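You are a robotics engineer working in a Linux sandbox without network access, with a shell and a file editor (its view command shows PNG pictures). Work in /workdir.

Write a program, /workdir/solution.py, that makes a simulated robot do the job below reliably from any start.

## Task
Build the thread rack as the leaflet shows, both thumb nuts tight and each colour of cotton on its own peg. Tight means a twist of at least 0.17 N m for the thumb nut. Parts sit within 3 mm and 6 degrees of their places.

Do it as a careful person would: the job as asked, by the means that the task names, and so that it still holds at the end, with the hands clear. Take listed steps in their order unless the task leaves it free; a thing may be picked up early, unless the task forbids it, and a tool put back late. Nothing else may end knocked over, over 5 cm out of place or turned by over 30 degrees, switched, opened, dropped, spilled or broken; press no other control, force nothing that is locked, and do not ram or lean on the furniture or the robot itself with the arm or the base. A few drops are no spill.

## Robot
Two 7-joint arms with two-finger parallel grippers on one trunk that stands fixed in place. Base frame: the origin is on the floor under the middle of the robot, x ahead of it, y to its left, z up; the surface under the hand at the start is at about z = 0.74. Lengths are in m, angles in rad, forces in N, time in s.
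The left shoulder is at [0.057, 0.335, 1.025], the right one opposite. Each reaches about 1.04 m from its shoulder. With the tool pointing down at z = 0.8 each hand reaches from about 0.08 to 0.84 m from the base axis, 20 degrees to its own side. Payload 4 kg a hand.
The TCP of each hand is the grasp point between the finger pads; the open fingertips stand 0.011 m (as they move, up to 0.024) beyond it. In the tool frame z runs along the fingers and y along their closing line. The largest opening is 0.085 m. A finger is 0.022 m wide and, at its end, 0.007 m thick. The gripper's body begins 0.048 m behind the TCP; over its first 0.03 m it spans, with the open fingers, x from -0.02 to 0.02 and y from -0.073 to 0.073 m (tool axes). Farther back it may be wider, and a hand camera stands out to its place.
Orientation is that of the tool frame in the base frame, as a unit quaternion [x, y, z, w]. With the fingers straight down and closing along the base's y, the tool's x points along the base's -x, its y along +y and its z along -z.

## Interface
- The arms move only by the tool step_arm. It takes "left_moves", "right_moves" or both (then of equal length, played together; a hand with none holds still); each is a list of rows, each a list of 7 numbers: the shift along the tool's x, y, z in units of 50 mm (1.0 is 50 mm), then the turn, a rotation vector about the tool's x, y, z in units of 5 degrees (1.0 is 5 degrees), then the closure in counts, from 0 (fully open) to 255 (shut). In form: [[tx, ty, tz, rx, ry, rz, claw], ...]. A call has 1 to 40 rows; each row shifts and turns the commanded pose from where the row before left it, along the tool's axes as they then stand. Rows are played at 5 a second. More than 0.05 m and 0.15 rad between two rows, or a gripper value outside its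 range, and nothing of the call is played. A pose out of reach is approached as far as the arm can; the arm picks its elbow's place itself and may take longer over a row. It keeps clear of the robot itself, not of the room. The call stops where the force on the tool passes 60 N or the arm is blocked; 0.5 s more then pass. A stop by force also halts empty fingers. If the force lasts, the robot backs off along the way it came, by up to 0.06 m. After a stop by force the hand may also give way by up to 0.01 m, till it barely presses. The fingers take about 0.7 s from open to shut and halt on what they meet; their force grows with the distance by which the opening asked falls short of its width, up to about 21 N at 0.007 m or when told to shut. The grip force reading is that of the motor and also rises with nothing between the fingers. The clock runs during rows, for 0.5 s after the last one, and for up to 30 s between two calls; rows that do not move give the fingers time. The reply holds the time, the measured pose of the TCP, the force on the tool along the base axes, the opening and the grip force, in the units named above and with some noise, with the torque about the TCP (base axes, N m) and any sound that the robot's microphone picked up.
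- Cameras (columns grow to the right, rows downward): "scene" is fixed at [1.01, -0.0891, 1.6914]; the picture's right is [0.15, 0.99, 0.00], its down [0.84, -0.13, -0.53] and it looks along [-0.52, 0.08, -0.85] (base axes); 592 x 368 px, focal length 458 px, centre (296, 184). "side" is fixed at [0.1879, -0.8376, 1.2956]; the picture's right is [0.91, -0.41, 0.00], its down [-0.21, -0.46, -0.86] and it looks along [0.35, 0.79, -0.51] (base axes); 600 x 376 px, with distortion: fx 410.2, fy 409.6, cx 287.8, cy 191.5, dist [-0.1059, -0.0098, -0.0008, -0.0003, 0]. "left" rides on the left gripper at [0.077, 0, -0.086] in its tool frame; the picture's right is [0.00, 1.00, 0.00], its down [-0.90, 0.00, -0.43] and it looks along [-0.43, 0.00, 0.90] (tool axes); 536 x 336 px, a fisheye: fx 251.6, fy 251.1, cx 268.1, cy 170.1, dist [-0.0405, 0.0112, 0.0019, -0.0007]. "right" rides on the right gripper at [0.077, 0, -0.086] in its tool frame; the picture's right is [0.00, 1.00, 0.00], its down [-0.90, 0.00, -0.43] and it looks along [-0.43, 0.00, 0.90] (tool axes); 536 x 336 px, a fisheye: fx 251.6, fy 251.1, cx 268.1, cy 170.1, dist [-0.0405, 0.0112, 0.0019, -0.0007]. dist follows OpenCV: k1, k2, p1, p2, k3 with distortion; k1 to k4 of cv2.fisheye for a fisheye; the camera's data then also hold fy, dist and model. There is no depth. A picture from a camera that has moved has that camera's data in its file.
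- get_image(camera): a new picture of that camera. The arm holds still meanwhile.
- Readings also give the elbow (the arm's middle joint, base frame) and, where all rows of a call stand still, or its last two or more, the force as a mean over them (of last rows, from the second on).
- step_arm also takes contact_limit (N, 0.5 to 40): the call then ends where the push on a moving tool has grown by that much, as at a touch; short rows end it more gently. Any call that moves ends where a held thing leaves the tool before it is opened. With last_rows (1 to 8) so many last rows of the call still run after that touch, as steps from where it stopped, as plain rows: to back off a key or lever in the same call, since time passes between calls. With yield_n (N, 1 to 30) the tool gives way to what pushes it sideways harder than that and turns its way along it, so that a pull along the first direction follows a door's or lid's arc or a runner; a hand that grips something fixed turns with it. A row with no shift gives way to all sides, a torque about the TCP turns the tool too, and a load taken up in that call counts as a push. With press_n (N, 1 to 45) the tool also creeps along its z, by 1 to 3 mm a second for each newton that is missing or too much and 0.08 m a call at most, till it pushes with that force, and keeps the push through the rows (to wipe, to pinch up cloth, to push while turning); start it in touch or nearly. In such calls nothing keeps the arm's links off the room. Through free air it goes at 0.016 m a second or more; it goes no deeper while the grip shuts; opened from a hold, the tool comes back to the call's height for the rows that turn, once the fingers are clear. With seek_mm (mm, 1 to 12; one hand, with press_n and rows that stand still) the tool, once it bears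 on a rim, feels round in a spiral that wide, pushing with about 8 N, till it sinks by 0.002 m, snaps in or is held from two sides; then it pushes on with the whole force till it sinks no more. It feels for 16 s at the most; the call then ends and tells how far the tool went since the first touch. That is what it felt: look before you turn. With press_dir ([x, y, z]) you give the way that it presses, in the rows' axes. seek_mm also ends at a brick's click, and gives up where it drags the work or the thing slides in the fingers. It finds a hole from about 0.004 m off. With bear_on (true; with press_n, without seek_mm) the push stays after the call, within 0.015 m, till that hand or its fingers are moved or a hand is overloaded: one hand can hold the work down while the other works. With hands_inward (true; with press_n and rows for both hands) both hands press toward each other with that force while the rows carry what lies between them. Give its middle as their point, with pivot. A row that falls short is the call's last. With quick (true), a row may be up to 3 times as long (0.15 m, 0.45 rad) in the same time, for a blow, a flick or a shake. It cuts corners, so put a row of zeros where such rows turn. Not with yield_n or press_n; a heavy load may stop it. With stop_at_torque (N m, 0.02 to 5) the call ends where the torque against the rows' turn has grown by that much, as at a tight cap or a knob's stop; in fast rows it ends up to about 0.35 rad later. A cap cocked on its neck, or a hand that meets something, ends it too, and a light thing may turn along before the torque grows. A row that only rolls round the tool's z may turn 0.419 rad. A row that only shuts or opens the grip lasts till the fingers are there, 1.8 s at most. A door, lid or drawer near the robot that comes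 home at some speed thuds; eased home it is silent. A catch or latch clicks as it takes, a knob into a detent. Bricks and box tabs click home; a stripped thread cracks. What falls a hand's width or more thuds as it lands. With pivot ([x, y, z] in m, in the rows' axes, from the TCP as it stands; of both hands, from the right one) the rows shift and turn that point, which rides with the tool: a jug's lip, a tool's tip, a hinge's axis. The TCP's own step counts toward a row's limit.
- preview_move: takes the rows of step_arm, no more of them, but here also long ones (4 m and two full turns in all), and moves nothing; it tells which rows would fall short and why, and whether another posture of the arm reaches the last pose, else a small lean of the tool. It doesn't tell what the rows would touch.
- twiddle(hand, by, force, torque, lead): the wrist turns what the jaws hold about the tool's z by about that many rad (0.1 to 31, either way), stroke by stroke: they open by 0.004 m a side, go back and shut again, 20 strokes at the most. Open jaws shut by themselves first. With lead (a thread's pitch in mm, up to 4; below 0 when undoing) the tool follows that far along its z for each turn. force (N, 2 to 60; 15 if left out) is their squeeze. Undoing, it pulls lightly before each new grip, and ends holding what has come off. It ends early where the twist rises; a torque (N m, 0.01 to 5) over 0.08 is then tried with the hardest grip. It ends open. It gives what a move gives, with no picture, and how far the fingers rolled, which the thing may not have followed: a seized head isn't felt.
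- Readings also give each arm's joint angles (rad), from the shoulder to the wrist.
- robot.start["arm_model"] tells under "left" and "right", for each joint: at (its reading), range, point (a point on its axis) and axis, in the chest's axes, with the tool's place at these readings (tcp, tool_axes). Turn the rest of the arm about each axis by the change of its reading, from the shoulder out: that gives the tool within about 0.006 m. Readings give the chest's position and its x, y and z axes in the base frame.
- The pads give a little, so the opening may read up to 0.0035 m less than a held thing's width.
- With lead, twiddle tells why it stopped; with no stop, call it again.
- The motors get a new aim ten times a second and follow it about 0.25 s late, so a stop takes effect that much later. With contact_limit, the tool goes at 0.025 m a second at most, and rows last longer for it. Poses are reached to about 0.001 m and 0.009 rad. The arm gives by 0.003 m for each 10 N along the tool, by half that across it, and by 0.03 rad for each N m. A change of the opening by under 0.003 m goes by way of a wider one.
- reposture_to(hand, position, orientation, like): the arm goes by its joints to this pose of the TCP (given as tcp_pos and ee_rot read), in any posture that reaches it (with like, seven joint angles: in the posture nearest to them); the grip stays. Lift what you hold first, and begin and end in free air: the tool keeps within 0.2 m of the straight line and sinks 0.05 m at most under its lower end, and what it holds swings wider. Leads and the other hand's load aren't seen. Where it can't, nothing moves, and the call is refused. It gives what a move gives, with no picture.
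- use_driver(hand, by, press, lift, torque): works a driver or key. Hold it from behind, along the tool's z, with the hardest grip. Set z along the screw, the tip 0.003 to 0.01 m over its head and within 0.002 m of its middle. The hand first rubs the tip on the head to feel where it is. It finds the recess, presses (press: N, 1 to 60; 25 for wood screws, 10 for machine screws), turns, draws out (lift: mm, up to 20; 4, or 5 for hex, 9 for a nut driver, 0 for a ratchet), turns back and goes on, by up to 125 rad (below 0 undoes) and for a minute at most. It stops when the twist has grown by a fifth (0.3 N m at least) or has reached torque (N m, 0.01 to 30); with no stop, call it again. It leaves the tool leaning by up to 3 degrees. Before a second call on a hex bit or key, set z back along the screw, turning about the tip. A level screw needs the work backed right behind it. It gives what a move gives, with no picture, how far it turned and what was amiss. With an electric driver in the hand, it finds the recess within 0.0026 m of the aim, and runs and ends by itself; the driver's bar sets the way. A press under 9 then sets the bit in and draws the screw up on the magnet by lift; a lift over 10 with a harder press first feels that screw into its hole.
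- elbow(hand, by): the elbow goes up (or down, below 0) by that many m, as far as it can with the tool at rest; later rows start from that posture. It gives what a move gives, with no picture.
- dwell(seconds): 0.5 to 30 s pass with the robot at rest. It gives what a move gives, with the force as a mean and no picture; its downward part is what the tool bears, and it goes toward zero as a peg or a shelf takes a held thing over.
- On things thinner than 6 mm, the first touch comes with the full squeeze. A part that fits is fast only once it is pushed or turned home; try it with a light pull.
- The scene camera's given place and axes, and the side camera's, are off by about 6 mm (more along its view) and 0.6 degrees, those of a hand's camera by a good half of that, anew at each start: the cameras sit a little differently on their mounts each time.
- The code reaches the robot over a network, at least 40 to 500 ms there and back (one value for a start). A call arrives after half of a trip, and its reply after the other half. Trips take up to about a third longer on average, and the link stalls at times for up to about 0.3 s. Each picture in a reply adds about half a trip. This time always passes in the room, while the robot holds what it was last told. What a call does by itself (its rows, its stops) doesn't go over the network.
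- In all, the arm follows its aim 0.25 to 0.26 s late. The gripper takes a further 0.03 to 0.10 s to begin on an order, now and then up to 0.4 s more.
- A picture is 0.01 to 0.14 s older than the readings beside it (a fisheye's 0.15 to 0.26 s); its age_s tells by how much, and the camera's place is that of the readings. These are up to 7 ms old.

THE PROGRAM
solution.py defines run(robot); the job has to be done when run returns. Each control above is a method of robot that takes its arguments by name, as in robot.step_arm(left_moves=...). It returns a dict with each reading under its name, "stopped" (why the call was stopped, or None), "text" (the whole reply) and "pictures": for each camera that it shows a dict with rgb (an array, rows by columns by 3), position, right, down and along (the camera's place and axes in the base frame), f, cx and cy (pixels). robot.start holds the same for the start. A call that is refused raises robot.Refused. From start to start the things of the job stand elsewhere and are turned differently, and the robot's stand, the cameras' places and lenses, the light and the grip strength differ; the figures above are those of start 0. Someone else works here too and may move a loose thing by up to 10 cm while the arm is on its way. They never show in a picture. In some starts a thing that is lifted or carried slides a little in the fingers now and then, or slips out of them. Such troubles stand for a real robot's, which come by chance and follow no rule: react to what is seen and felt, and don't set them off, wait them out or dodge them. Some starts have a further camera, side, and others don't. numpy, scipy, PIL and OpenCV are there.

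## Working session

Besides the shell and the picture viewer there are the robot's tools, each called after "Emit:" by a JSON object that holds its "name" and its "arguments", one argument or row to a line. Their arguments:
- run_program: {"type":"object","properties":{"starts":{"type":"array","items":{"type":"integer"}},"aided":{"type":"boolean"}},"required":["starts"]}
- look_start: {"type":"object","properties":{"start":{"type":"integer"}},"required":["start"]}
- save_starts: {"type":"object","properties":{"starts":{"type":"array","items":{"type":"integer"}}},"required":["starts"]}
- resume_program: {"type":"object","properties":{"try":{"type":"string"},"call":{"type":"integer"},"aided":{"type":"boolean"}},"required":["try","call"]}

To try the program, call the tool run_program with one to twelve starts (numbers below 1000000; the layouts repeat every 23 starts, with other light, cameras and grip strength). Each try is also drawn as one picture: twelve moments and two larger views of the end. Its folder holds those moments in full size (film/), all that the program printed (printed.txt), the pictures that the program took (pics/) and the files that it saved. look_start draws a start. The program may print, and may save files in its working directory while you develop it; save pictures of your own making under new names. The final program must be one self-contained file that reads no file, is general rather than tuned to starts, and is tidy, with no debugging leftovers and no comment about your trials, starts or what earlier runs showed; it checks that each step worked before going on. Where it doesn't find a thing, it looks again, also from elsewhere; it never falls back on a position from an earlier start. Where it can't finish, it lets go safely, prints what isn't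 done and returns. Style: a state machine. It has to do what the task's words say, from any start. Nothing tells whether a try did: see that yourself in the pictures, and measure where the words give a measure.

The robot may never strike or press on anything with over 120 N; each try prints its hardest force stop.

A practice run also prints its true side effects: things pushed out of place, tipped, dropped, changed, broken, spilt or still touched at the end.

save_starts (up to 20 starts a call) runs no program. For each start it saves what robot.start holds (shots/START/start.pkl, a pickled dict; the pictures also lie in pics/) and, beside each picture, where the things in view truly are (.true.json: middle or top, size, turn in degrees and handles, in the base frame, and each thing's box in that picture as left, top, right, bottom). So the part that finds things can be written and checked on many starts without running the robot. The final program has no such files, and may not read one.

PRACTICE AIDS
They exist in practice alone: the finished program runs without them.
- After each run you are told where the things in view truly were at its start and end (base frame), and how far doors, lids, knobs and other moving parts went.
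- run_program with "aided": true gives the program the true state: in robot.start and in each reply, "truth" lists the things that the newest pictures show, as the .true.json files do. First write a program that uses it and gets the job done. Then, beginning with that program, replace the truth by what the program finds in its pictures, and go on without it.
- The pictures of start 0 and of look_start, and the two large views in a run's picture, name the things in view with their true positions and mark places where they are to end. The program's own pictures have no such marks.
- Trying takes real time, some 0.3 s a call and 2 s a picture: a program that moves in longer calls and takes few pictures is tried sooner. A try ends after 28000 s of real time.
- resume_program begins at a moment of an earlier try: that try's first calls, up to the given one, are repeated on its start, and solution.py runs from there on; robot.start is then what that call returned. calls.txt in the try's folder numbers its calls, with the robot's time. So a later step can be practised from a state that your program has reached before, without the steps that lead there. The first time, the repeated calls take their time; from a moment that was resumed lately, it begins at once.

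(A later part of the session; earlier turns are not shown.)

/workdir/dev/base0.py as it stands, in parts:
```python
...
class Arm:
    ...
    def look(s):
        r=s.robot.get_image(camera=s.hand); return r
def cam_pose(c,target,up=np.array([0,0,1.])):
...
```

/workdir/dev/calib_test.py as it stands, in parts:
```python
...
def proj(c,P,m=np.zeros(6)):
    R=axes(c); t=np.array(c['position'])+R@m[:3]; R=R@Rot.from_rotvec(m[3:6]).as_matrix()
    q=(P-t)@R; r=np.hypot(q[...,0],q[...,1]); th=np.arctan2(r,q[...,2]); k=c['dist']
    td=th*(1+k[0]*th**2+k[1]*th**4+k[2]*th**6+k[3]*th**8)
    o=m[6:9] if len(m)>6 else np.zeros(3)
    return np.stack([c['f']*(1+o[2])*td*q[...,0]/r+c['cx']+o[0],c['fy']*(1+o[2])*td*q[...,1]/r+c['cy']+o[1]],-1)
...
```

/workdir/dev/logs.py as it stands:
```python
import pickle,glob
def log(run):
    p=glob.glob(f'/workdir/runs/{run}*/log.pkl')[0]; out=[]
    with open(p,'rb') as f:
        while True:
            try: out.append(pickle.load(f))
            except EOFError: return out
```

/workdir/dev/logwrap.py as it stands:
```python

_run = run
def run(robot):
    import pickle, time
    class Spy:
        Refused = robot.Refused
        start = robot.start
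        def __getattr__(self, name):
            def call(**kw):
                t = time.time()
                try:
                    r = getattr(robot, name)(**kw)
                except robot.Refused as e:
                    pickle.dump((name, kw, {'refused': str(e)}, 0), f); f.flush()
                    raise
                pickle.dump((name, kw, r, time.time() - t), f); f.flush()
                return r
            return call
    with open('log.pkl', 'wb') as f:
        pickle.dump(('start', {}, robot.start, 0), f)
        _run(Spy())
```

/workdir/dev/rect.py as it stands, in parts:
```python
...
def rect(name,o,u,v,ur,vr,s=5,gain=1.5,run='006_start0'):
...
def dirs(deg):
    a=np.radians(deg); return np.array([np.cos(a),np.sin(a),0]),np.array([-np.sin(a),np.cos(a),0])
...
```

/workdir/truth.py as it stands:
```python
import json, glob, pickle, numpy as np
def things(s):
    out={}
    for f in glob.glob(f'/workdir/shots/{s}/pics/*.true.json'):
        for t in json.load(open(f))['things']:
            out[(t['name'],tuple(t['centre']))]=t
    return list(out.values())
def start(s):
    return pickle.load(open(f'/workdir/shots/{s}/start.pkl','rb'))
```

```bash
cd /workdir
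python3 - <<'E'
import sys; sys.path.insert(0,'dev')
from logs import *; import numpy as np
from scipy.spatial.transform import Rotation as Rot
np.set_printoptions(precision=1,suppress=True,linewidth=200)
L=log('007_start1')
p0=np.array(L[0][2]['right_tcp_pos']);q0=np.array(L[0][2]['right_joint angles'])
C=np.array([[0,1,0],[-.9028,0,-.43],[-.43,0,.9028]]).T
for n,kw,r,t in L[1:]:
    if n=='step_arm':
        print(np.array(kw['right_moves'][0][:6])*[50,50,50,5,5,5],(np.array(r['right_tcp_pos'])-p0)*1000,((np.array(r['right_joint angles'])-q0)*1000).round().astype(int),round(t,2)); last=r
    else:
        c=r['pictures']['right']; R=np.array([c['right'],c['down'],c['along']]).T@C.T
        print('   cam-derived tcp',(c['position']-R@[.077,0,-.086]-p0)*1000,round(t,2))
E
```

```text
[0.  0.5 0.  0.  0.  0. ] [-0.4  1.3  0.3] [ 2  2  0 -2  0  0 -2] 0.91
[0.  0.5 0.  0.  0.  0. ] [-0.4  1.2  0.1] [ 2  2  0  0  0  0 -2] 0.59
[0.  0.5 0.  0.  0.  0. ] [-0.4  1.2  0.2] [ 2  2  0  0  0  0 -2] 0.59
[0.  0.5 0.  0.  0.  0. ] [-0.8  2.1  0.3] [ 4  2 -2 -3  1  2 -3] 0.76
[0.  0.5 0.  0.  0.  0. ] [-0.7  2.   0.2] [ 4  3 -2 -2  1  2 -3] 0.75
[0.  0.5 0.  0.  0.  0. ] [0.2 3.4 0.2] [ 4  5 -2 -7  1  3 -5] 0.57
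[0.  0.5 0.  0.  0.  0. ] [0.2 3.3 0.1] [ 4  5 -2 -7  1  3 -5] 0.76
[0.  0.5 0.  0.  0.  0. ] [0.7 4.6 0.1] [  5   9  -2 -12   1   5  -7] 1.42
[0.  0.5 0.  0.  0.  0. ] [0.4 5.7 0.3] [  7  10  -2 -14   1   5  -9] 0.76
[0.  0.5 0.  0.  0.  0. ] [0.5 5.7 0.1] [  7  10  -2 -14   1   5  -9] 1.01
[0.  0.5 0.  0.  0.  0. ] [-0.2  6.1  0.4] [  7   9  -4 -12   1   3 -10] 0.91
[0.  0.5 0.  0.  0.  0. ] [-0.2  6.2  0.1] [  9  10  -4 -12   1   3 -10] 0.91
[0.  0.5 0.  0.  0.  0. ] [0.8 6.6 0. ] [  7  12  -4 -16   1   5 -10] 0.76
[0.  0.5 0.  0.  0.  0. ] [ 0.3  7.5 -1.2] [  9  14  -4 -16   3   3 -12] 0.73
[0.  0.5 0.  0.  0.  0. ] [0.2 8.4 0. ] [ 11  14  -4 -19   3   5 -14] 1.61
[0.  0.5 0.  0.  0.  0. ] [ 0.2  8.3 -0.1] [ 11  14  -4 -19   3   5 -14] 0.83
[0.  0.5 0.  0.  0.  0. ] [ 1.2  8.7 -0.1] [  9  16  -4 -21   3   7 -14] 1.08
[0.  0.5 0.  0.  0.  0. ] [ 1.   9.8 -0.1] [ 11  17  -5 -23   3   7 -15] 0.68
[0.  0.5 0.  0.  0.  0. ] [ 1.   9.7 -0.2] [ 11  17  -5 -23   3   7 -15] 0.76
[0.  0.5 0.  0.  0.  0. ] [ 0.5 10.6 -0.3] [ 12  19  -5 -24   3   7 -17] 0.77
[0.  0.5 0.  0.  0.  0. ] [ 0.4 11.3  0.3] [ 14  19  -5 -26   3  10 -19] 0.85
[0.  0.5 0.  0.  0.  0. ] [ 0.3 11.9  0.5] [ 14  19  -5 -28   3  10 -21] 1.48
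[0.  0.5 0.  0.  0.  0. ] [ 0.2 13.   0.3] [ 16  21  -7 -30   3  10 -22] 0.96
[0.  0.5 0.  0.  0.  0. ] [ 0.1 12.9  0. ] [ 16  21  -7 -30   5  10 -22] 0.78
[0.  0.5 0.  0.  0.  0. ] [ 0.1 12.9  0.1] [ 16  21  -7 -30   5  10 -22] 0.76
[ 0.   0.   0.   0.   0.  -0.1] [ 0.1 12.9  0.1] [ 16  21  -7 -30   5  10 -22] 0.74
[ 0.   0.   0.   0.   0.  -0.1] [ 1.1 13.1  0.3] [ 16  23  -7 -33   5  12 -22] 0.83
[ 0.   0.   0.   0.   0.  -0.1] [ 1.1 13.1 -0.9] [ 16  24  -7 -30   5   8 -22] 0.83
[ 0.   0.   0.   0.   0.  -0.1] [ 1.2 13.  -0.9] [ 14  24  -9 -30   5   8 -14] 1.48
[ 0.   0.   0.   0.   0.  -0.1] [ 0.1 12.8 -1.2] [ 14  23  -9 -28   5   7 -15] 0.79
[ 0.   0.   0.   0.   0.  -0.1] [ 0.2 12.8 -1.1] [ 14  23  -9 -28   5   7 -15] 0.8
[ 0.   0.   0.   0.   0.  -0.1] [ 0.2 12.8 -1.2] [ 14  23  -9 -28   5   7 -15] 0.74
[ 0.   0.   0.   0.   0.  -0.1] [ 1.3 13.3 -0.9] [ 12  24  -9 -31   5   8 -14] 0.75
[ 0.   0.   0.   0.   0.  -0.1] [ 0.  12.7 -1. ] [ 12  23 -12 -28   7   7  -7] 0.89
[ 0.   0.   0.   0.   0.  -0.1] [ 0.1 12.8 -0.9] [ 12  23 -12 -28   7   7  -7] 0.68
[ 0.   0.   0.   0.   0.  -0.1] [ 0.4 13.1  0.1] [ 12  21 -12 -30   7  10  -7] 1.12
[ 0.   0.   0.   0.   0.  -0.1] [ 0.3 13.   0.1] [ 12  21 -12 -30   7  10  -7] 0.55
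[  0.   0. -20.   0.   0.   0.] [ 0.  12.8 19.7] [  9   5 -16 -73   5  68  -7] 0.73
[ 0.  0. 20.  0.  0.  0.] [ 0.2 12.7 -0.7] [  7  23 -19 -30  10   8 -10] 0.79
   cam-derived tcp [ 1.  13.  -0.9] 1.44
[20.  0.  0.  0.  0.  0.] [-20.7  12.7  -0.3] [ 30  -9 -33  19  12  -7 -47] 1.03
[-20.   0.   0.   0.   0.   0.] [-0.9 13.4 -0.3] [  2  23 -28 -28  12   8 -15] 0.83
[  0.   0. -20.   0.   0.   0.] [-0.2 12.9 20.3] [ -2   7 -33 -73  12  70 -12] 1.47
[ 0.  0. 20.  0.  0.  0.] [-0.9 11.3  0.7] [ -5  19 -37 -26  15  10 -15] 0.99
   cam-derived tcp [ 0.1 11.9  0.5] 1.44
[20.  0.  0.  0.  0.  0.] [-20.5  11.3   0.3] [ 16 -11 -49  19  17  -5 -50] 0.81
[-20.   0.   0.   0.   0.   0.] [-0.1 12.3  0.6] [ 14  19  -7 -30   3  12  -5] 0.95
[  0.   0. -20.   0.   0.   0.] [-0.1 11.7 21.6] [ 11   2 -12 -73   3  71  -3] 0.86
[ 0.  0. 20.  0.  0.  0.] [ 0.6 12.9  1.2] [  9  23 -16 -35   8  14  -9] 1.36
   cam-derived tcp [ 1.6 13.2  1.1] 1.53
[20.  0.  0.  0.  0.  0.] [-19.4  13.6  -1. ] [ 32  -5 -28  16  10  -7 -45] 0.93
[-20.   0.   0.   0.   0.   0.] [ 1.9 12.2  0.1] [  0  24 -23 -33  10  12  -9] 0.68
[  0.   0. -20.   0.   0.   0.] [ 1.4 12.4 21.8] [ -2   7 -28 -80  10  75  -9] 0.7
[ 0.  0. 20.  0.  0.  0.] [-0.4 13.   1. ] [ -2  21 -33 -31  14  14 -15] 0.81
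   cam-derived tcp [ 0.3 13.   0.8] 1.59
[20.  0.  0.  0.  0.  0.] [-19.8  13.1   1. ] [ 19  -9 -45  14  15  -2 -50] 0.84
[-20.   0.   0.   0.   0.   0.] [ 0.2 12.   1.7] [-10  21 -40 -33  17  15 -15] 0.99
```

```bash
cd /workdir
python3 - <<'E'
import sys; sys.path.insert(0,'dev')
from logs import *; from rect import *
L=log('007_start0')
ims=[]
for i,(n,kw,r,t) in enumerate(L):
    if n=='step_arm': last=r
    if n=='get_image' and kw['camera']=='left':
        c=r['pictures']['left']; R=Rot.from_quat(last['right_ee_rot']).as_matrix(); p=np.array(last['right_tcp_pos'])
        u=R[:,1] if len(ims)<3 else R[:,0]
        s=2.2; a=np.arange(-90*s,(90 if len(ims)<3 else 120)*s)/s; b=np.arange(-230*s,40*s)/s; A,B=np.meshgrid(a,b)
        uv=proj(c,p+A[...,None]*u/1000+B[...,None]*R[:,2]/1000,M['left']).astype(np.float32)
        im=cv2.remap(np.ascontiguousarray(c['rgb'][...,::-1]),uv[...,0],uv[...,1],cv2.INTER_CUBIC)
        im=(255*(im/255.)**0.55).astype(np.uint8)
        for x in range(-80,120,20):
            cv2.putText(im,str(x),(int((x+90)*s)-8,10),0,0.33,(0,255,255),1)
            for z in range(-220,40,20):
                cv2.circle(im,(int((x+90)*s),int((z+230)*s)),1,(0,0,255),-1); cv2.putText(im,str(z),(0,int((z+230)*s)),0,0.33,(0,255,255),1)
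        ims.append(im)
cv2.imwrite('v/a.png',np.hstack(ims))
E
```

```text
(no output)
```

View /workdir/v/a.png

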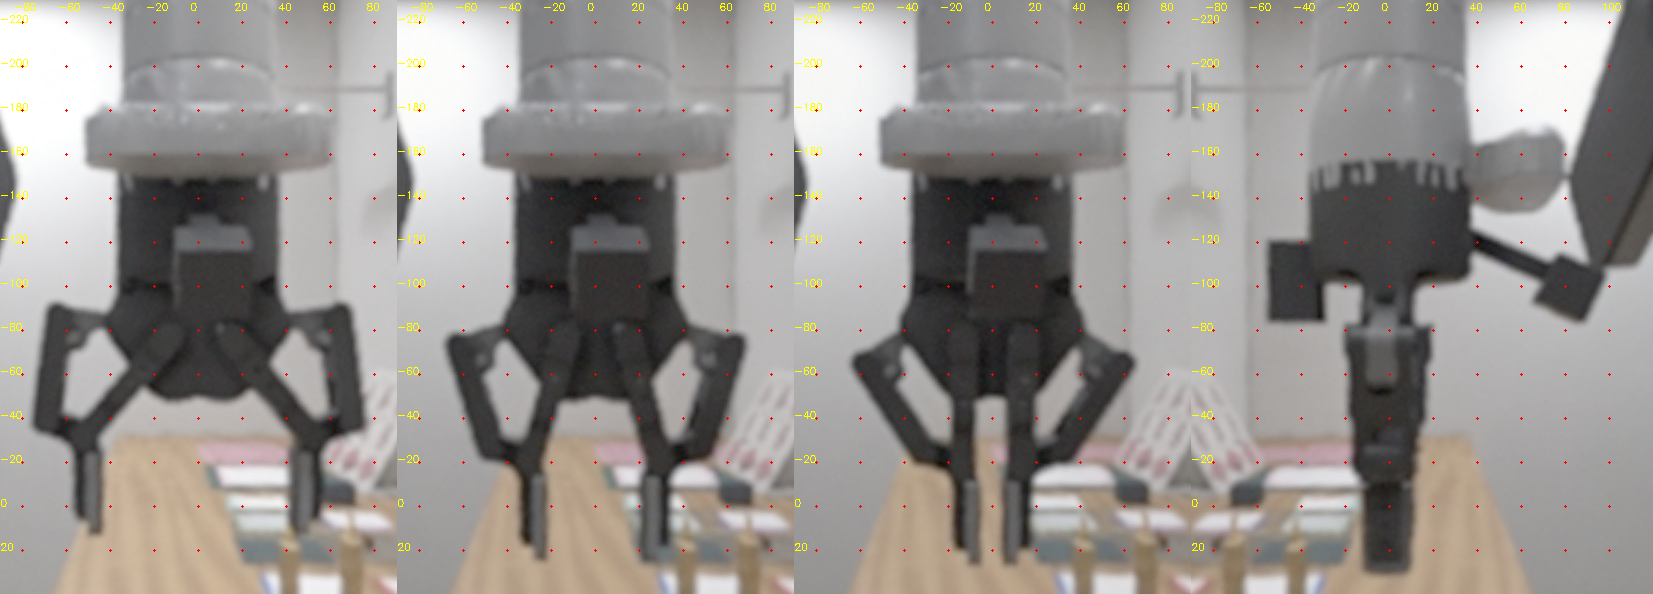

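```bash
cd /workdir
python3 - <<'E'
import sys; sys.path.insert(0,'/workdir')
from truth import *
np.set_printoptions(precision=3,suppress=True,linewidth=200)
S={'L':np.array([0.057,0.335,1.025]),'R':np.array([0.057,-0.335,1.025])}
def fr(t,z):
    a=np.radians(t['yaw']); return np.array(t['centre'][:2]+[z]),np.array([np.cos(a),np.sin(a),0]),np.array([-np.sin(a),np.cos(a),0])
Z=np.array([0,0,1.])
for s in range(23):
    T=things(s)
    o,x,y=fr([t for t in T if t['name']=='rack base'][0],0.956)
    d=[min(np.linalg.norm(o+k*0.1*x+0.078*y+0.3095*Z-S[h]) for h in S) for k in(-1,1)]
    out=[]
    for t in sorted([t for t in T if t['name']=='stepped side'],key=lambda t:t['centre'][0]):
        o,x,y=fr(t,0.746)
        row=[]
        for (cy,cz) in [(-0.08,0.024),(-0.028,0.048),(0.024,0.076)]:
            best=[]
            for h in S:
                b=min((np.linalg.norm(o+cy*y+cz*Z-(0.3095+0.014)*(np.sin(a)*y-np.cos(a)*Z)-S[h]),np.degrees(a),h) for a in np.radians(np.arange(-30,80,5)))
                best.append(b)
            b=min(best); row.append('%.3f%s%d'%(b[0],b[2],b[1]))
        out.append(' '.join(row))
    print(s,'nuts',np.array(d),'| near',out[0],'| far',out[1])
E
```

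```text
0 nuts [0.591 0.752] | near 0.546R-29 0.548R-29 0.555R-20 | far 0.602R-29 0.604R-29 0.610R-20
1 nuts [0.64  0.678] | near 0.602L75 0.640L75 0.681L75 | far 0.629L75 0.666L75 0.705L75
2 nuts [0.658 0.824] | near 0.621L75 0.662L75 0.705L75 | far 0.645L75 0.684L75 0.726L75
3 nuts [0.501 0.379] | near 0.390R55 0.399R59 0.411R65 | far 0.445R55 0.453R59 0.464R65
4 nuts [0.726 0.848] | near 0.681L75 0.725L75 0.760R70 | far 0.700L75 0.742L75 0.785L75
5 nuts [0.672 0.838] | near 0.607L75 0.648L75 0.690L75 | far 0.628L75 0.668L75 0.709L75
6 nuts [0.576 0.403] | near 0.506R45 0.509R55 0.513R59 | far 0.563R45 0.566R55 0.569R59
7 nuts [0.496 0.563] | near 0.482R50 0.487R55 0.494R65 | far 0.538R50 0.543R55 0.549R65
8 nuts [0.468 0.507] | near 0.445R50 0.452R59 0.461R65 | far 0.501R50 0.507R59 0.515R65
9 nuts [0.657 0.821] | near 0.690L70 0.723L75 0.758L75 | far 0.729L70 0.760L75 0.793L75
10 nuts [0.587 0.605] | near 0.534R35 0.533R45 0.534R55 | far 0.591R35 0.591R45 0.591R55
11 nuts [0.551 0.658] | near 0.675L75 0.711L75 0.749L75 | far 0.710L75 0.744L75 0.780L75
12 nuts [0.557 0.576] | near 0.512R45 0.514R50 0.517R59 | far 0.569R45 0.570R50 0.573R59
13 nuts [0.659 0.832] | near 0.654L75 0.694L75 0.735L75 | far 0.682L75 0.720L75 0.760L75
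14 nuts [0.629 0.791] | near 0.624L75 0.662L75 0.701L75 | far 0.655L75 0.691L75 0.729L75
15 nuts [0.651 0.82 ] | near 0.634L75 0.672L75 0.712L75 | far 0.664L75 0.700L75 0.739L75
16 nuts [0.678 0.844] | near 0.699L75 0.733L75 0.768L75 | far 0.738L75 0.770L75 0.804L75
17 nuts [0.494 0.518] | near 0.499R35 0.499R45 0.499R55 | far 0.556R35 0.556R45 0.556R55
18 nuts [0.534 0.564] | near 0.448R50 0.452R55 0.459R65 | far 0.504R50 0.508R55 0.515R65
19 nuts [0.539 0.571] | near 0.445R55 0.455R59 0.468R65 | far 0.500R55 0.509R59 0.521R65
20 nuts [0.641 0.802] | near 0.648L70 0.683L75 0.719L75 | far 0.685L70 0.717L75 0.752L75
21 nuts [0.54 0.58] | near 0.497R50 0.503R59 0.512R65 | far 0.553R50 0.559R59 0.567R65
22 nuts [0.687 0.859] | near 0.645L75 0.687L75 0.731L75 | far 0.665L75 0.706L75 0.749L75
```

```bash
cd /workdir
mkdir -p src && cat > src/00_head.py <<'E'
"""Builds the thread rack of the leaflet with two arms.

The hand cameras are calibrated on the holes of the kit, every part is found by fitting its
model to the edges in the pictures, and every grasp is chosen for reach and clearance.
A state machine (class Job) takes the leaflet's steps in order and checks each one.
"""
import itertools
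import re
from dataclasses import dataclass, field

import cv2
import numpy as np
from scipy import ndimage
from scipy.optimize import least_squares, linear_sum_assignment
from scipy.spatial.transform import Rotation

cv2.setNumThreads(1)

MM = 0.001
X, Y, Z = np.eye(3)


class Trouble(Exception):
    """A step did not work out; the state machine decides how to go on."""


# ---------------------------------------------------------------- geometry

def unit(v):
    v = np.asarray(v, float)
    return v / np.maximum(np.linalg.norm(v, axis=-1, keepdims=True), 1e-12)


def frame(origin=(0, 0, 0), axes=None):
    pose = np.eye(4)
    pose[:3, 3] = origin
    if axes is not None:
        pose[:3, :3] = axes
    return pose


def turn(vector):
    return frame(axes=cv2.Rodrigues(np.asarray(vector, float))[0])


def frame_zx(origin, z, x):
    """The pose with this z axis whose x axis is nearest to x."""
    z = unit(z)
    y = unit(np.cross(z, x))
    return frame(origin, np.column_stack([np.cross(y, z), y, z]))


def level_frame(origin, yaw):
    return frame(origin) @ turn(yaw * Z)


def inverse(pose):
    return frame(-pose[:3, :3].T @ pose[:3, 3], pose[:3, :3].T)


def apply(pose, points):
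    return np.asarray(points) @ pose[:3, :3].T + pose[:3, 3]


def shifted(pose, by):
    return frame(pose[:3, 3] + by, pose[:3, :3])


def rotation_vector(pose):
    return Rotation.from_matrix(pose[:3, :3]).as_rotvec()


def gap(a, b):
    """Distance and angle between two poses."""
    cosine = (np.trace(a[:3, :3].T @ b[:3, :3]) - 1) / 2
    return np.linalg.norm(a[:3, 3] - b[:3, 3]), np.arccos(np.clip(cosine, -1, 1))


def between(a, b, share):
    pose = a @ turn(share * rotation_vector(inverse(a) @ b))
    pose[:3, 3] = a[:3, 3] + share * (b[:3, 3] - a[:3, 3])
    return pose


def heading(angle):
    return np.array([np.cos(angle), np.sin(angle), 0.0])


def yaw_of(pose):
    return np.arctan2(pose[1, 0], pose[0, 0])


def tilt_of(pose):
    return np.arccos(np.clip(pose[2, 2], -1, 1))


def wrapped(angle):
    return (angle + np.pi) % (2 * np.pi) - np.pi


def across(direction):
    """Some unit vector at right angles to the direction."""
    return unit(np.cross(direction, X if abs(direction[0]) < 0.8 else Y))

E
cat > src/40_arm.py <<'E'

# ---------------------------------------------------------------- arms

FULL_OPENING = 0.085
ROW_SHIFT, ROW_TURN = 0.045, 0.14


def claw_for(opening):
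    return float(np.clip(255 * (1 - opening / (FULL_OPENING + 0.001)), 0, 255))


class Arm:
    """One arm: its readings, its kinematics and its plain moves."""

    def __init__(self, rig, name):
        self.rig, self.name = rig, name
        self.model = rig.robot.start["arm_model"][name]
        self.chest = np.array(rig.reply["chest position"], float)
        points = np.array(self.model["point"])
        self.shoulder = self.chest + [points[0][0], points[0][1], points[1][2]]
        self.upper = np.linalg.norm(points[3] - points[1])
        self.fore = np.linalg.norm(points[5] - points[3])
        self.tool = np.linalg.norm(np.array(self.model["tcp"]) - points[5])
        self.roll_sign = np.sign(np.dot(self.model["axis"][6], self.model["tool_axes"][2]))
        self.offset, self.skew = np.zeros(3), np.eye(3)
        self.claw = 0.0
        self.aim = self.pose

    def reading(self, key):
        return np.array(self.rig.reply[f"{self.name}_{key}"], float)

    @property
    def pose(self):
        """The tool's pose: its reading, less the error that the last picture's data showed."""
        axes = Rotation.from_quat(self.reading("ee_rot")).as_matrix()
        return frame(self.reading("tcp_pos") + self.offset, self.skew @ axes)

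    @property
    def opening(self):
        return float(self.reading("opening"))

    @property
    def force(self):
        steady = f"{self.name}_mean force" in self.rig.reply
        return self.reading("mean force" if steady else "force")

    def adopt(self, pose):
        """Takes the tool's pose from a picture, which gives it more exactly than the reading."""
        before = self.pose
        self.offset = pose[:3, 3] - self.reading("tcp_pos")
        self.skew = pose[:3, :3] @ Rotation.from_quat(self.reading("ee_rot")).as_matrix().T
        self.aim = self.aim @ inverse(before) @ pose

    # kinematics

    def posture(self, poses):
        """For poses (n, 4, 4), with the elbow up: spare reach, wrist bend, last joint, elbow, wrist."""
        tool_x, tool_z = poses[:, :3, 0], poses[:, :3, 2]
        wrist = poses[:, :3, 3] - self.tool * tool_z
        length = np.linalg.norm(wrist - self.shoulder, axis=1)
        out = unit(wrist - self.shoulder)
        hinge = unit(np.cross(Z, out))
        used = np.minimum(length, self.upper + self.fore - 1e-6)
        along = (self.upper ** 2 - self.fore ** 2 + used ** 2) / (2 * used)
        rise = np.sqrt(np.maximum(self.upper ** 2 - along ** 2, 0))
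        elbow = self.shoulder + along[:, None] * out + rise[:, None] * np.cross(out, hinge)
        forearm = unit(wrist - elbow)
        bend = np.arccos(np.clip(np.sum(forearm * tool_z, axis=1), -1, 1))
        pin = unit(np.cross(forearm, tool_z))
        pin *= np.where(np.sum(pin * hinge, axis=1) < -0.5, -1, 1)[:, None]
        zero = np.cross(tool_z, pin)
        roll = np.arctan2(np.sum(np.cross(zero, tool_x) * tool_z, axis=1), np.sum(zero * tool_x, axis=1))
        spare = np.minimum(self.upper + self.fore - length, length - 0.27)
        return spare, bend, roll, elbow, wrist

    def forward(self, joints):
        pose = np.eye(4)
        for angle, at, point, axis in zip(joints, self.model["at"], self.model["point"], self.model["axis"]):
            pose = pose @ frame(point) @ turn(unit(axis) * (angle - at)) @ frame(-np.array(point))
        return frame(self.chest) @ pose @ frame(self.model["tcp"], np.array(self.model["tool_axes"]).T)

    def elbow_up_joints(self, pose):
        _, bend, roll, _, wrist = self.posture(pose[None])
        out = wrist[0] - self.shoulder
        swing = np.arctan2(out[1], out[0]) * np.sign(self.model["axis"][0][2])

        def miss(joints):
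            error = inverse(pose) @ self.forward(joints)
            return np.r_[error[:3, 3], 0.3 * rotation_vector(error), joints[2]]

        return least_squares(miss, [swing, 0.5, 0, 1.3, 0, bend[0], self.roll_sign * roll[0]]).x

    def roll_zero(self, position, tool_z):
        """The tool's axes where the last joint would stand about in the middle of its range."""
        out = position - self.tool * tool_z - self.shoulder
        return frame_zx(position, tool_z, np.cross(tool_z, np.cross(Z, out)))

    def roll_of(self, pose):
        return yaw_of(inverse(self.roll_zero(pose[:3, 3], pose[:3, 2])) @ pose)

    def sweep(self, start, goal, shares):
        """Poses on the straight way to the goal, rolling the way round that the last joint allows."""
        first, last = self.roll_of(start), self.roll_of(goal)
        joint = self.roll_sign * self.reading("joint angles")[6]
        if abs(first) > 2.0 and gap(start, self.pose)[1] < 0.5:
            first = joint + wrapped(first - joint)
        poses = []
        for share in shares:
            position = start[:3, 3] + share * (goal[:3, 3] - start[:3, 3])
            tool_z = unit(start[:3, 2] + share * (goal[:3, 2] - start[:3, 2]))
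            poses.append(self.roll_zero(position, tool_z) @ turn((first + share * (last - first)) * Z))
        return poses

    # moves

    def rows(self, poses, step):
        rows, at = [], self.aim
        for pose in poses:
            distance, angle = gap(at, pose)
            count = int(max(1, np.ceil(distance / step), np.ceil(angle / ROW_TURN)))
            start = at
            for index in range(count):
                following = between(start, pose, (index + 1) / count)
                change = inverse(at) @ following
                rows.append([*(change[:3, 3] / 0.05).tolist(),
                             *(np.degrees(rotation_vector(change)) / 5).tolist(), self.claw])
                at = following
        return rows

    def still(self, count):
        return [[0.0] * 6 + [self.claw] for _ in range(count)]

    def play(self, rows, **options):
        """Plays rows; returns why the arm was stopped, or None."""
        for first in range(0, len(rows), 40):
            reply = self.rig.call("step_arm", **{f"{self.name}_moves": rows[first:first + 40]}, **options)
            if reply["stopped"]:
                return reply["stopped"]
        return None

    def follow(self, poses, step=ROW_SHIFT, rest=1, **options):
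        """Moves through the poses; returns why the arm was stopped, or None."""
        stopped = self.play(self.rows(poses, step) + self.still(rest), **options)
        distance, angle = gap(self.pose, poses[-1])
        if stopped or options.get("press_n") or distance > 6 * MM or angle > 0.04:
            self.aim = self.pose
        else:
            self.aim = between(poses[-1], self.pose, 0.25)
        return stopped

    def is_at(self, pose, distance=6 * MM, angle=0.04):
        return bool(np.all(np.array(gap(self.pose, pose)) < [distance, angle]))

    def set_opening(self, opening):
        self.claw = claw_for(opening)
        self.play(self.still(1))

    def shut(self):
        self.claw = 255.0
        self.play(self.still(1))

    def special(self, control, **arguments):
        """A control that leaves the tool at a pose of its own choosing."""
        reply = self.rig.call(control, hand=self.name, **arguments)
        self.aim = self.pose
        return reply

    def reposture(self, pose):
        """Goes by the joints to the pose, with the elbow up."""
        self.special("reposture_to", position=(pose[:3, 3] - self.offset).tolist(),
                     orientation=Rotation.from_matrix(pose[:3, :3]).as_quat().tolist(),
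                     like=self.elbow_up_joints(pose).tolist())


class Rig:
    """The robot with its newest readings."""

    def __init__(self, robot):
        self.robot, self.reply = robot, robot.start
        self.arms = [Arm(self, name) for name in ("left", "right")]

    def call(self, control, **arguments):
        try:
            self.reply = getattr(self.robot, control)(**arguments)
        except self.robot.Refused as refusal:
            raise Trouble(f"{control} was refused: {refusal}") from None
        return self.reply

E
cat > build.py <<'E'
import sys,glob,re
# build.py [test file] [--log] : concatenates src into solution.py
args=[a for a in sys.argv[1:] if not a.startswith('--')]
src=''.join(open(f).read() for f in sorted(glob.glob('/workdir/src/*.py')))
open('/workdir/dev/sol.py','w').write(src)
for a in args: src+='\n'+open(a).read()
if '--log' in sys.argv: src+=open('/workdir/dev/logwrap.py').read()
if '--nosol' not in sys.argv: open('/workdir/solution.py','w').write(src.rstrip('\n')+'\n')
compile(src,'solution.py','exec')
E
cat > dev/common_t.py <<'E'
np.set_printoptions(precision=4,suppress=True,linewidth=200)
def say(a,tag):
    r=a.rig.reply
    print(tag,'t',r['time_s'],'p',a.pose[:3,3],'F',a.force,'T',a.reading('torque'),'op',a.opening,'gf',r[a.name+'_grip_force'],'|',r['stopped'],'|',[l for l in r['text'].split('\n') if not re.match(r'(left|right|time|chest)[_ ]',l)])
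def go(a,goal,tag=None,**kw):
    d,_=gap(a.aim,goal); n=int(max(d/0.045,abs(a.roll_of(goal)-a.roll_of(a.aim))/0.12,1))+1
    s=a.follow(a.sweep(a.aim,goal,np.arange(1,n+1)/n),**kw)
    if tag or not a.is_at(goal): say(a,(tag or '')+' miss %.4f %.3f'%gap(a.pose,goal))
    return s
def tool(p,z,x): return frame_zx(p,z,x)
def tr(rig,name,k=0):
    T=sorted([t for t in rig.reply['truth'] if t['name']==name],key=lambda t:t['centre'][0]); return T[k]
CAM=frame([.077,0,-.086],np.array([[0,1,0],[-.9028,0,-.43],[-.43,0,.9028]]).T)
def pic(a):
    r=a.rig.robot.get_image(camera=a.name); c=r['pictures'][a.name]
    u,_,v=np.linalg.svd(np.array([c['right'],c['down'],c['along']]).T)
    a.adopt(frame(c['position'],u@v)@inverse(CAM)); return c
E
cat > dev/t1.py <<'E'
def run(robot):
    rig=Rig(robot); L,R=rig.arms
    for a in rig.arms:
        print(a.shoulder,a.upper,a.fore,a.tool,a.roll_sign,a.reading('joint angles'),a.elbow_up_joints(a.pose),a.posture(a.pose[None])[:3],gap(a.forward(a.reading('joint angles')),a.pose))
    L.reposture(tool([0.35,0.45,1.1],-Z,Y)); say(L,'L'); print(L.reading('joint angles'))
    R.reposture(tool([0.45,-0.3,1.1],-Z,-Y)); say(R,'R'); print(R.reading('joint angles'))
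    R.shut()
    # push right board along +x at its front edge
    go(R,tool([0.385,-0.22,0.86],-Z,-Y)); go(R,tool([0.385,-0.22,0.768],-Z,-Y),'down',contact_limit=10)
    for i in range(3):
        R.follow([shifted(R.aim,0.015*X)],contact_limit=15); say(R,'push board')
    pic(R)
    R.follow([shifted(R.aim,-0.01*X),shifted(R.aim,-0.01*X+0.15*Z)])
    # push the base along +y ... then -x by the slot
    go(R,tool([0.608,-0.162,0.9],-Z,-Y)); go(R,tool([0.608,-0.162,0.77],-Z,-Y),'down',contact_limit=10)
    for i in range(3):
        R.follow([shifted(R.aim,0.01*Y)],contact_limit=20); say(R,'push base'); print(tr(rig,'rack base'))
    R.follow([shifted(R.aim,-0.01*Y),shifted(R.aim,-0.01*Y+0.1*Z)])
    b=tr(rig,'rack base')
    R.set_opening(0.06)
    c=np.array(b['centre']); c[2]=0.80
    go(R,tool(c,-Z,-Y)); R.follow([shifted(R.aim,-0.03*Z)],contact_limit=4); say(R,'touch felt')
    R.follow([R.aim],rest=5,press_n=15); say(R,'press')
    R.follow([shifted(R.aim,-0.07*X)],step=0.007,press_n=15); say(R,'drag'); print(tr(rig,'rack base'))
    R.follow([R.aim@turn(0.3*Z)],press_n=15); say(R,'twist'); print(tr(rig,'rack base'))
    R.follow([shifted(R.aim,0.2*Z)]); pic(R)
E
python3 build.py dev/common_t.py dev/t1.py --log
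```

```text
(no output)
```

Emit:
{"name": "run_program", "arguments": {
  "starts": [0],
  "aided": true
}}

```text
start 0: the program ran to its end; ended at 71 s after 24 calls; force stops 0; side effects: none; picture: runs/008_start0/film.png
truly, at the start (base frame, m): rack base middle [0.608, -0.041, 0.753], turned 2.0 degrees; red cotton reel middle [0.36, 0.251, 0.76], turned 168.0 degrees; orange cotton reel middle [0.368, 0.342, 0.76], turned -61.0 degrees; yellow cotton reel middle [0.396, 0.031, 0.76], turned 21.0 degrees; pink cotton reel middle [0.726, 0.242, 0.76], turned 141.0 degrees; green cotton reel middle [0.455, 0.033, 0.76], turned -75.0 degrees; teal cotton reel middle [0.466, 0.216, 0.776], turned -62.0 degrees; blue cotton reel middle [0.55, 0.256, 0.776], turned -29.0 degrees; purple cotton reel middle [0.371, -0.044, 0.76], turned -147.0 degrees; white cotton reel middle [0.541, 0.114, 0.76], turned 15.0 degrees; grey cotton reel middle [0.405, 0.391, 0.76], turned 1.0 degrees; brown cotton reel middle [0.734, 0.336, 0.753], turned 84.0 degrees; black cotton reel middle [0.57, 0.403, 0.76], turned 166.0 degrees; dark tie bar middle [0.6, 0.255, 0.761], turned -90.0 degrees; stepped side middle [0.612, -0.353, 0.836], turned 167.0 degrees; stepped side middle [0.667, -0.365, 0.836], turned 167.0 degrees
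truly, at the end (base frame, m): rack base middle [0.608, -0.025, 0.753], turned 2.0 degrees; red cotton reel middle [0.36, 0.251, 0.76], turned 168.0 degrees; orange cotton reel middle [0.368, 0.342, 0.76], turned -61.0 degrees; yellow cotton reel middle [0.396, 0.031, 0.76], turned 21.0 degrees; pink cotton reel middle [0.726, 0.242, 0.76], turned 141.0 degrees; green cotton reel middle [0.455, 0.033, 0.76], turned -75.0 degrees; teal cotton reel middle [0.466, 0.216, 0.776], turned -62.0 degrees; blue cotton reel middle [0.55, 0.256, 0.776], turned -29.0 degrees; purple cotton reel middle [0.371, -0.044, 0.76], turned -147.0 degrees; white cotton reel middle [0.541, 0.114, 0.76], turned 15.0 degrees; grey cotton reel middle [0.405, 0.391, 0.76], turned 1.0 degrees; brown cotton reel middle [0.734, 0.336, 0.753], turned 84.0 degrees; black cotton reel middle [0.57, 0.403, 0.76], turned 166.0 degrees; dark tie bar middle [0.6, 0.255, 0.761], turned -90.0 degrees; stepped side middle [0.627, -0.362, 0.836], turned 164.0 degrees; stepped side middle [0.682, -0.378, 0.836], turned 164.0 degrees
01 gf 16.6 | None | []
push board t 35.7 p [ 0.4    -0.2215  0.7691] F [ 0.4 -0.5  0.4] T [ 0.01  0.   -0.01] op 0.0001 gf 16.9 | None | []
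push board t 37.5 p [ 0.4119 -0.2195  0.7683] F [-6.4  1.8  1.6] T [ 0.03  0.04 -0.03] op 0.0001 gf 16.7 | None | []
push board t 39.3 p [ 0.4275 -0.2194  0.7668] F [-6.9  2.2  2.5] T [0.   0.03 0.01] op 0.0001 gf 17.1 | None | []
down miss 0.0046 0.009 t 50.6 p [ 0.6065 -0.1588  0.7671] F [-0.3 -0.2  0. ] T [-0.02 -0.01  0.01] op 0.0001 gf 16.9 | None | []
push base t 52.2 p [ 0.6075 -0.1521  0.7688] F [ 0.1 -3.3  0.9] T [-0.04  0.02  0.02] op 0.0001 gf 16.5 | None | []
{'name': 'rack base', 'centre': [0.608, -0.041, 0.753], 'size': [0.24, 0.2, 0.026], 'yaw': 2.0, 'tilt': 0, 'foot_top_z': [0.74, 0.766]}
push base t 53.7 p [ 0.609  -0.1456  0.7692] F [-1.1 -7.6  1.1] T [-0.1   0.05  0.01] op 0.0001 gf 17.0 | None | []
{'name': 'rack base', 'centre': [0.608, -0.034, 0.753], 'size': [0.24, 0.2, 0.026], 'yaw': 2.0, 'tilt': 0, 'foot_top_z': [0.74, 0.766]}
push base t 55.3 p [ 0.6094 -0.1363  0.7691] F [-0.3 -6.7  0.8] T [-0.08 -0.02  0.02] op 0.0001 gf 16.4 | None | []
{'name': 'rack base', 'centre': [0.609, -0.025, 0.753], 'size': [0.24, 0.2, 0.026], 'yaw': 2.0, 'tilt': 0, 'foot_top_z': [0.74, 0.766]}
touch felt t 62.9 p [ 0.6107 -0.0218  0.7848] F [-0.4 -1.2  1.5] T [-0.04 -0.06 -0.02] op 0.0593 gf 0.1 | stopped in row 1 (right hand): the force on the tool changed by as much as was asked; the commanded pose now lies on the row's line, as far along as the tool got | ["stopped in row 1 (right hand): the force on the tool changed by as much as was asked; the commanded pose now lies on the row's line, as far along as the tool got"]
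press t 65.1 p [ 0.6113 -0.0219  0.7842] F [-2.48 -2.67 12.94] T [-0.1   0.33  0.05] op 0.0613 gf 4.6 | None | []
drag t 67.0 p [ 0.5945 -0.022   0.7852] F [ 1.3 -0.6  3.2] T [0.   0.02 0.02] op 0.0598 gf 0.1 | stopped in row 5 (right hand): the held thing left the tool; the commanded pose is now the measured one | ['stopped in row 5 (right hand): the held thing left the tool; the commanded pose is now the measured one']
{'name': 'rack base', 'centre': [0.608, -0.025, 0.753], 'size': [0.24, 0.2, 0.026], 'yaw': 2.0, 'tilt': 0, 'foot_top_z': [0.74, 0.766]}
twist t 68.8 p [ 0.5957 -0.0232  0.7837] F [-2.1 -5.2 13.8] T [-0.2   0.14  0.06] op 0.0624 gf 5.1 | None | []
{'name': 'rack base', 'centre': [0.608, -0.025, 0.753], 'size': [0.24, 0.2, 0.026], 'yaw': 2.0, 'tilt': 0, 'foot_top_z': [0.74, 0.766]}
```

```bash
cd /workdir
python3 - <<'E'
import sys; sys.path.insert(0,'dev')
from rect import *
ims=[]
for s,c,x,y in [(4,'scene',245,170),(9,'scene',221,133),(14,'scene',339,112),(21,'scene',234,193),(3,'scene',353,158),(5,'scene',302,127),(11,'scene',309,116),(11,'scene',348,119),(1,'scene',264,180),(6,'scene',262,97),(12,'scene',287,89),(7,'scene',235,117)]:
    im=cv2.imread(f'shots/{s}/pics/000_{c}.png')[y-16:y+16,x-16:x+16]; ims.append(cv2.resize(im,(130,130),interpolation=cv2.INTER_CUBIC))
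a=np.hstack(ims)
x,y=dirs(167)
b=rect('045_right',[0.612,-0.353,0.766]+0.117*x,y,x,(-125,125),(-30,30),s=6,gain=1.3)
c=rect('047_right',[0.612,-0.353,0.766]+0.117*x,y,x,(-125,125),(-30,30),s=6,gain=1.3)
d=np.hstack([cv2.resize(cv2.imread(f'shots/4/pics/000_{h}.png'),(750,470)) for h in('left','right')])
cv2.imwrite('v/a.png',np.vstack([a[:,:1500],b,c,d]))
E
```

```text
(no output)
```

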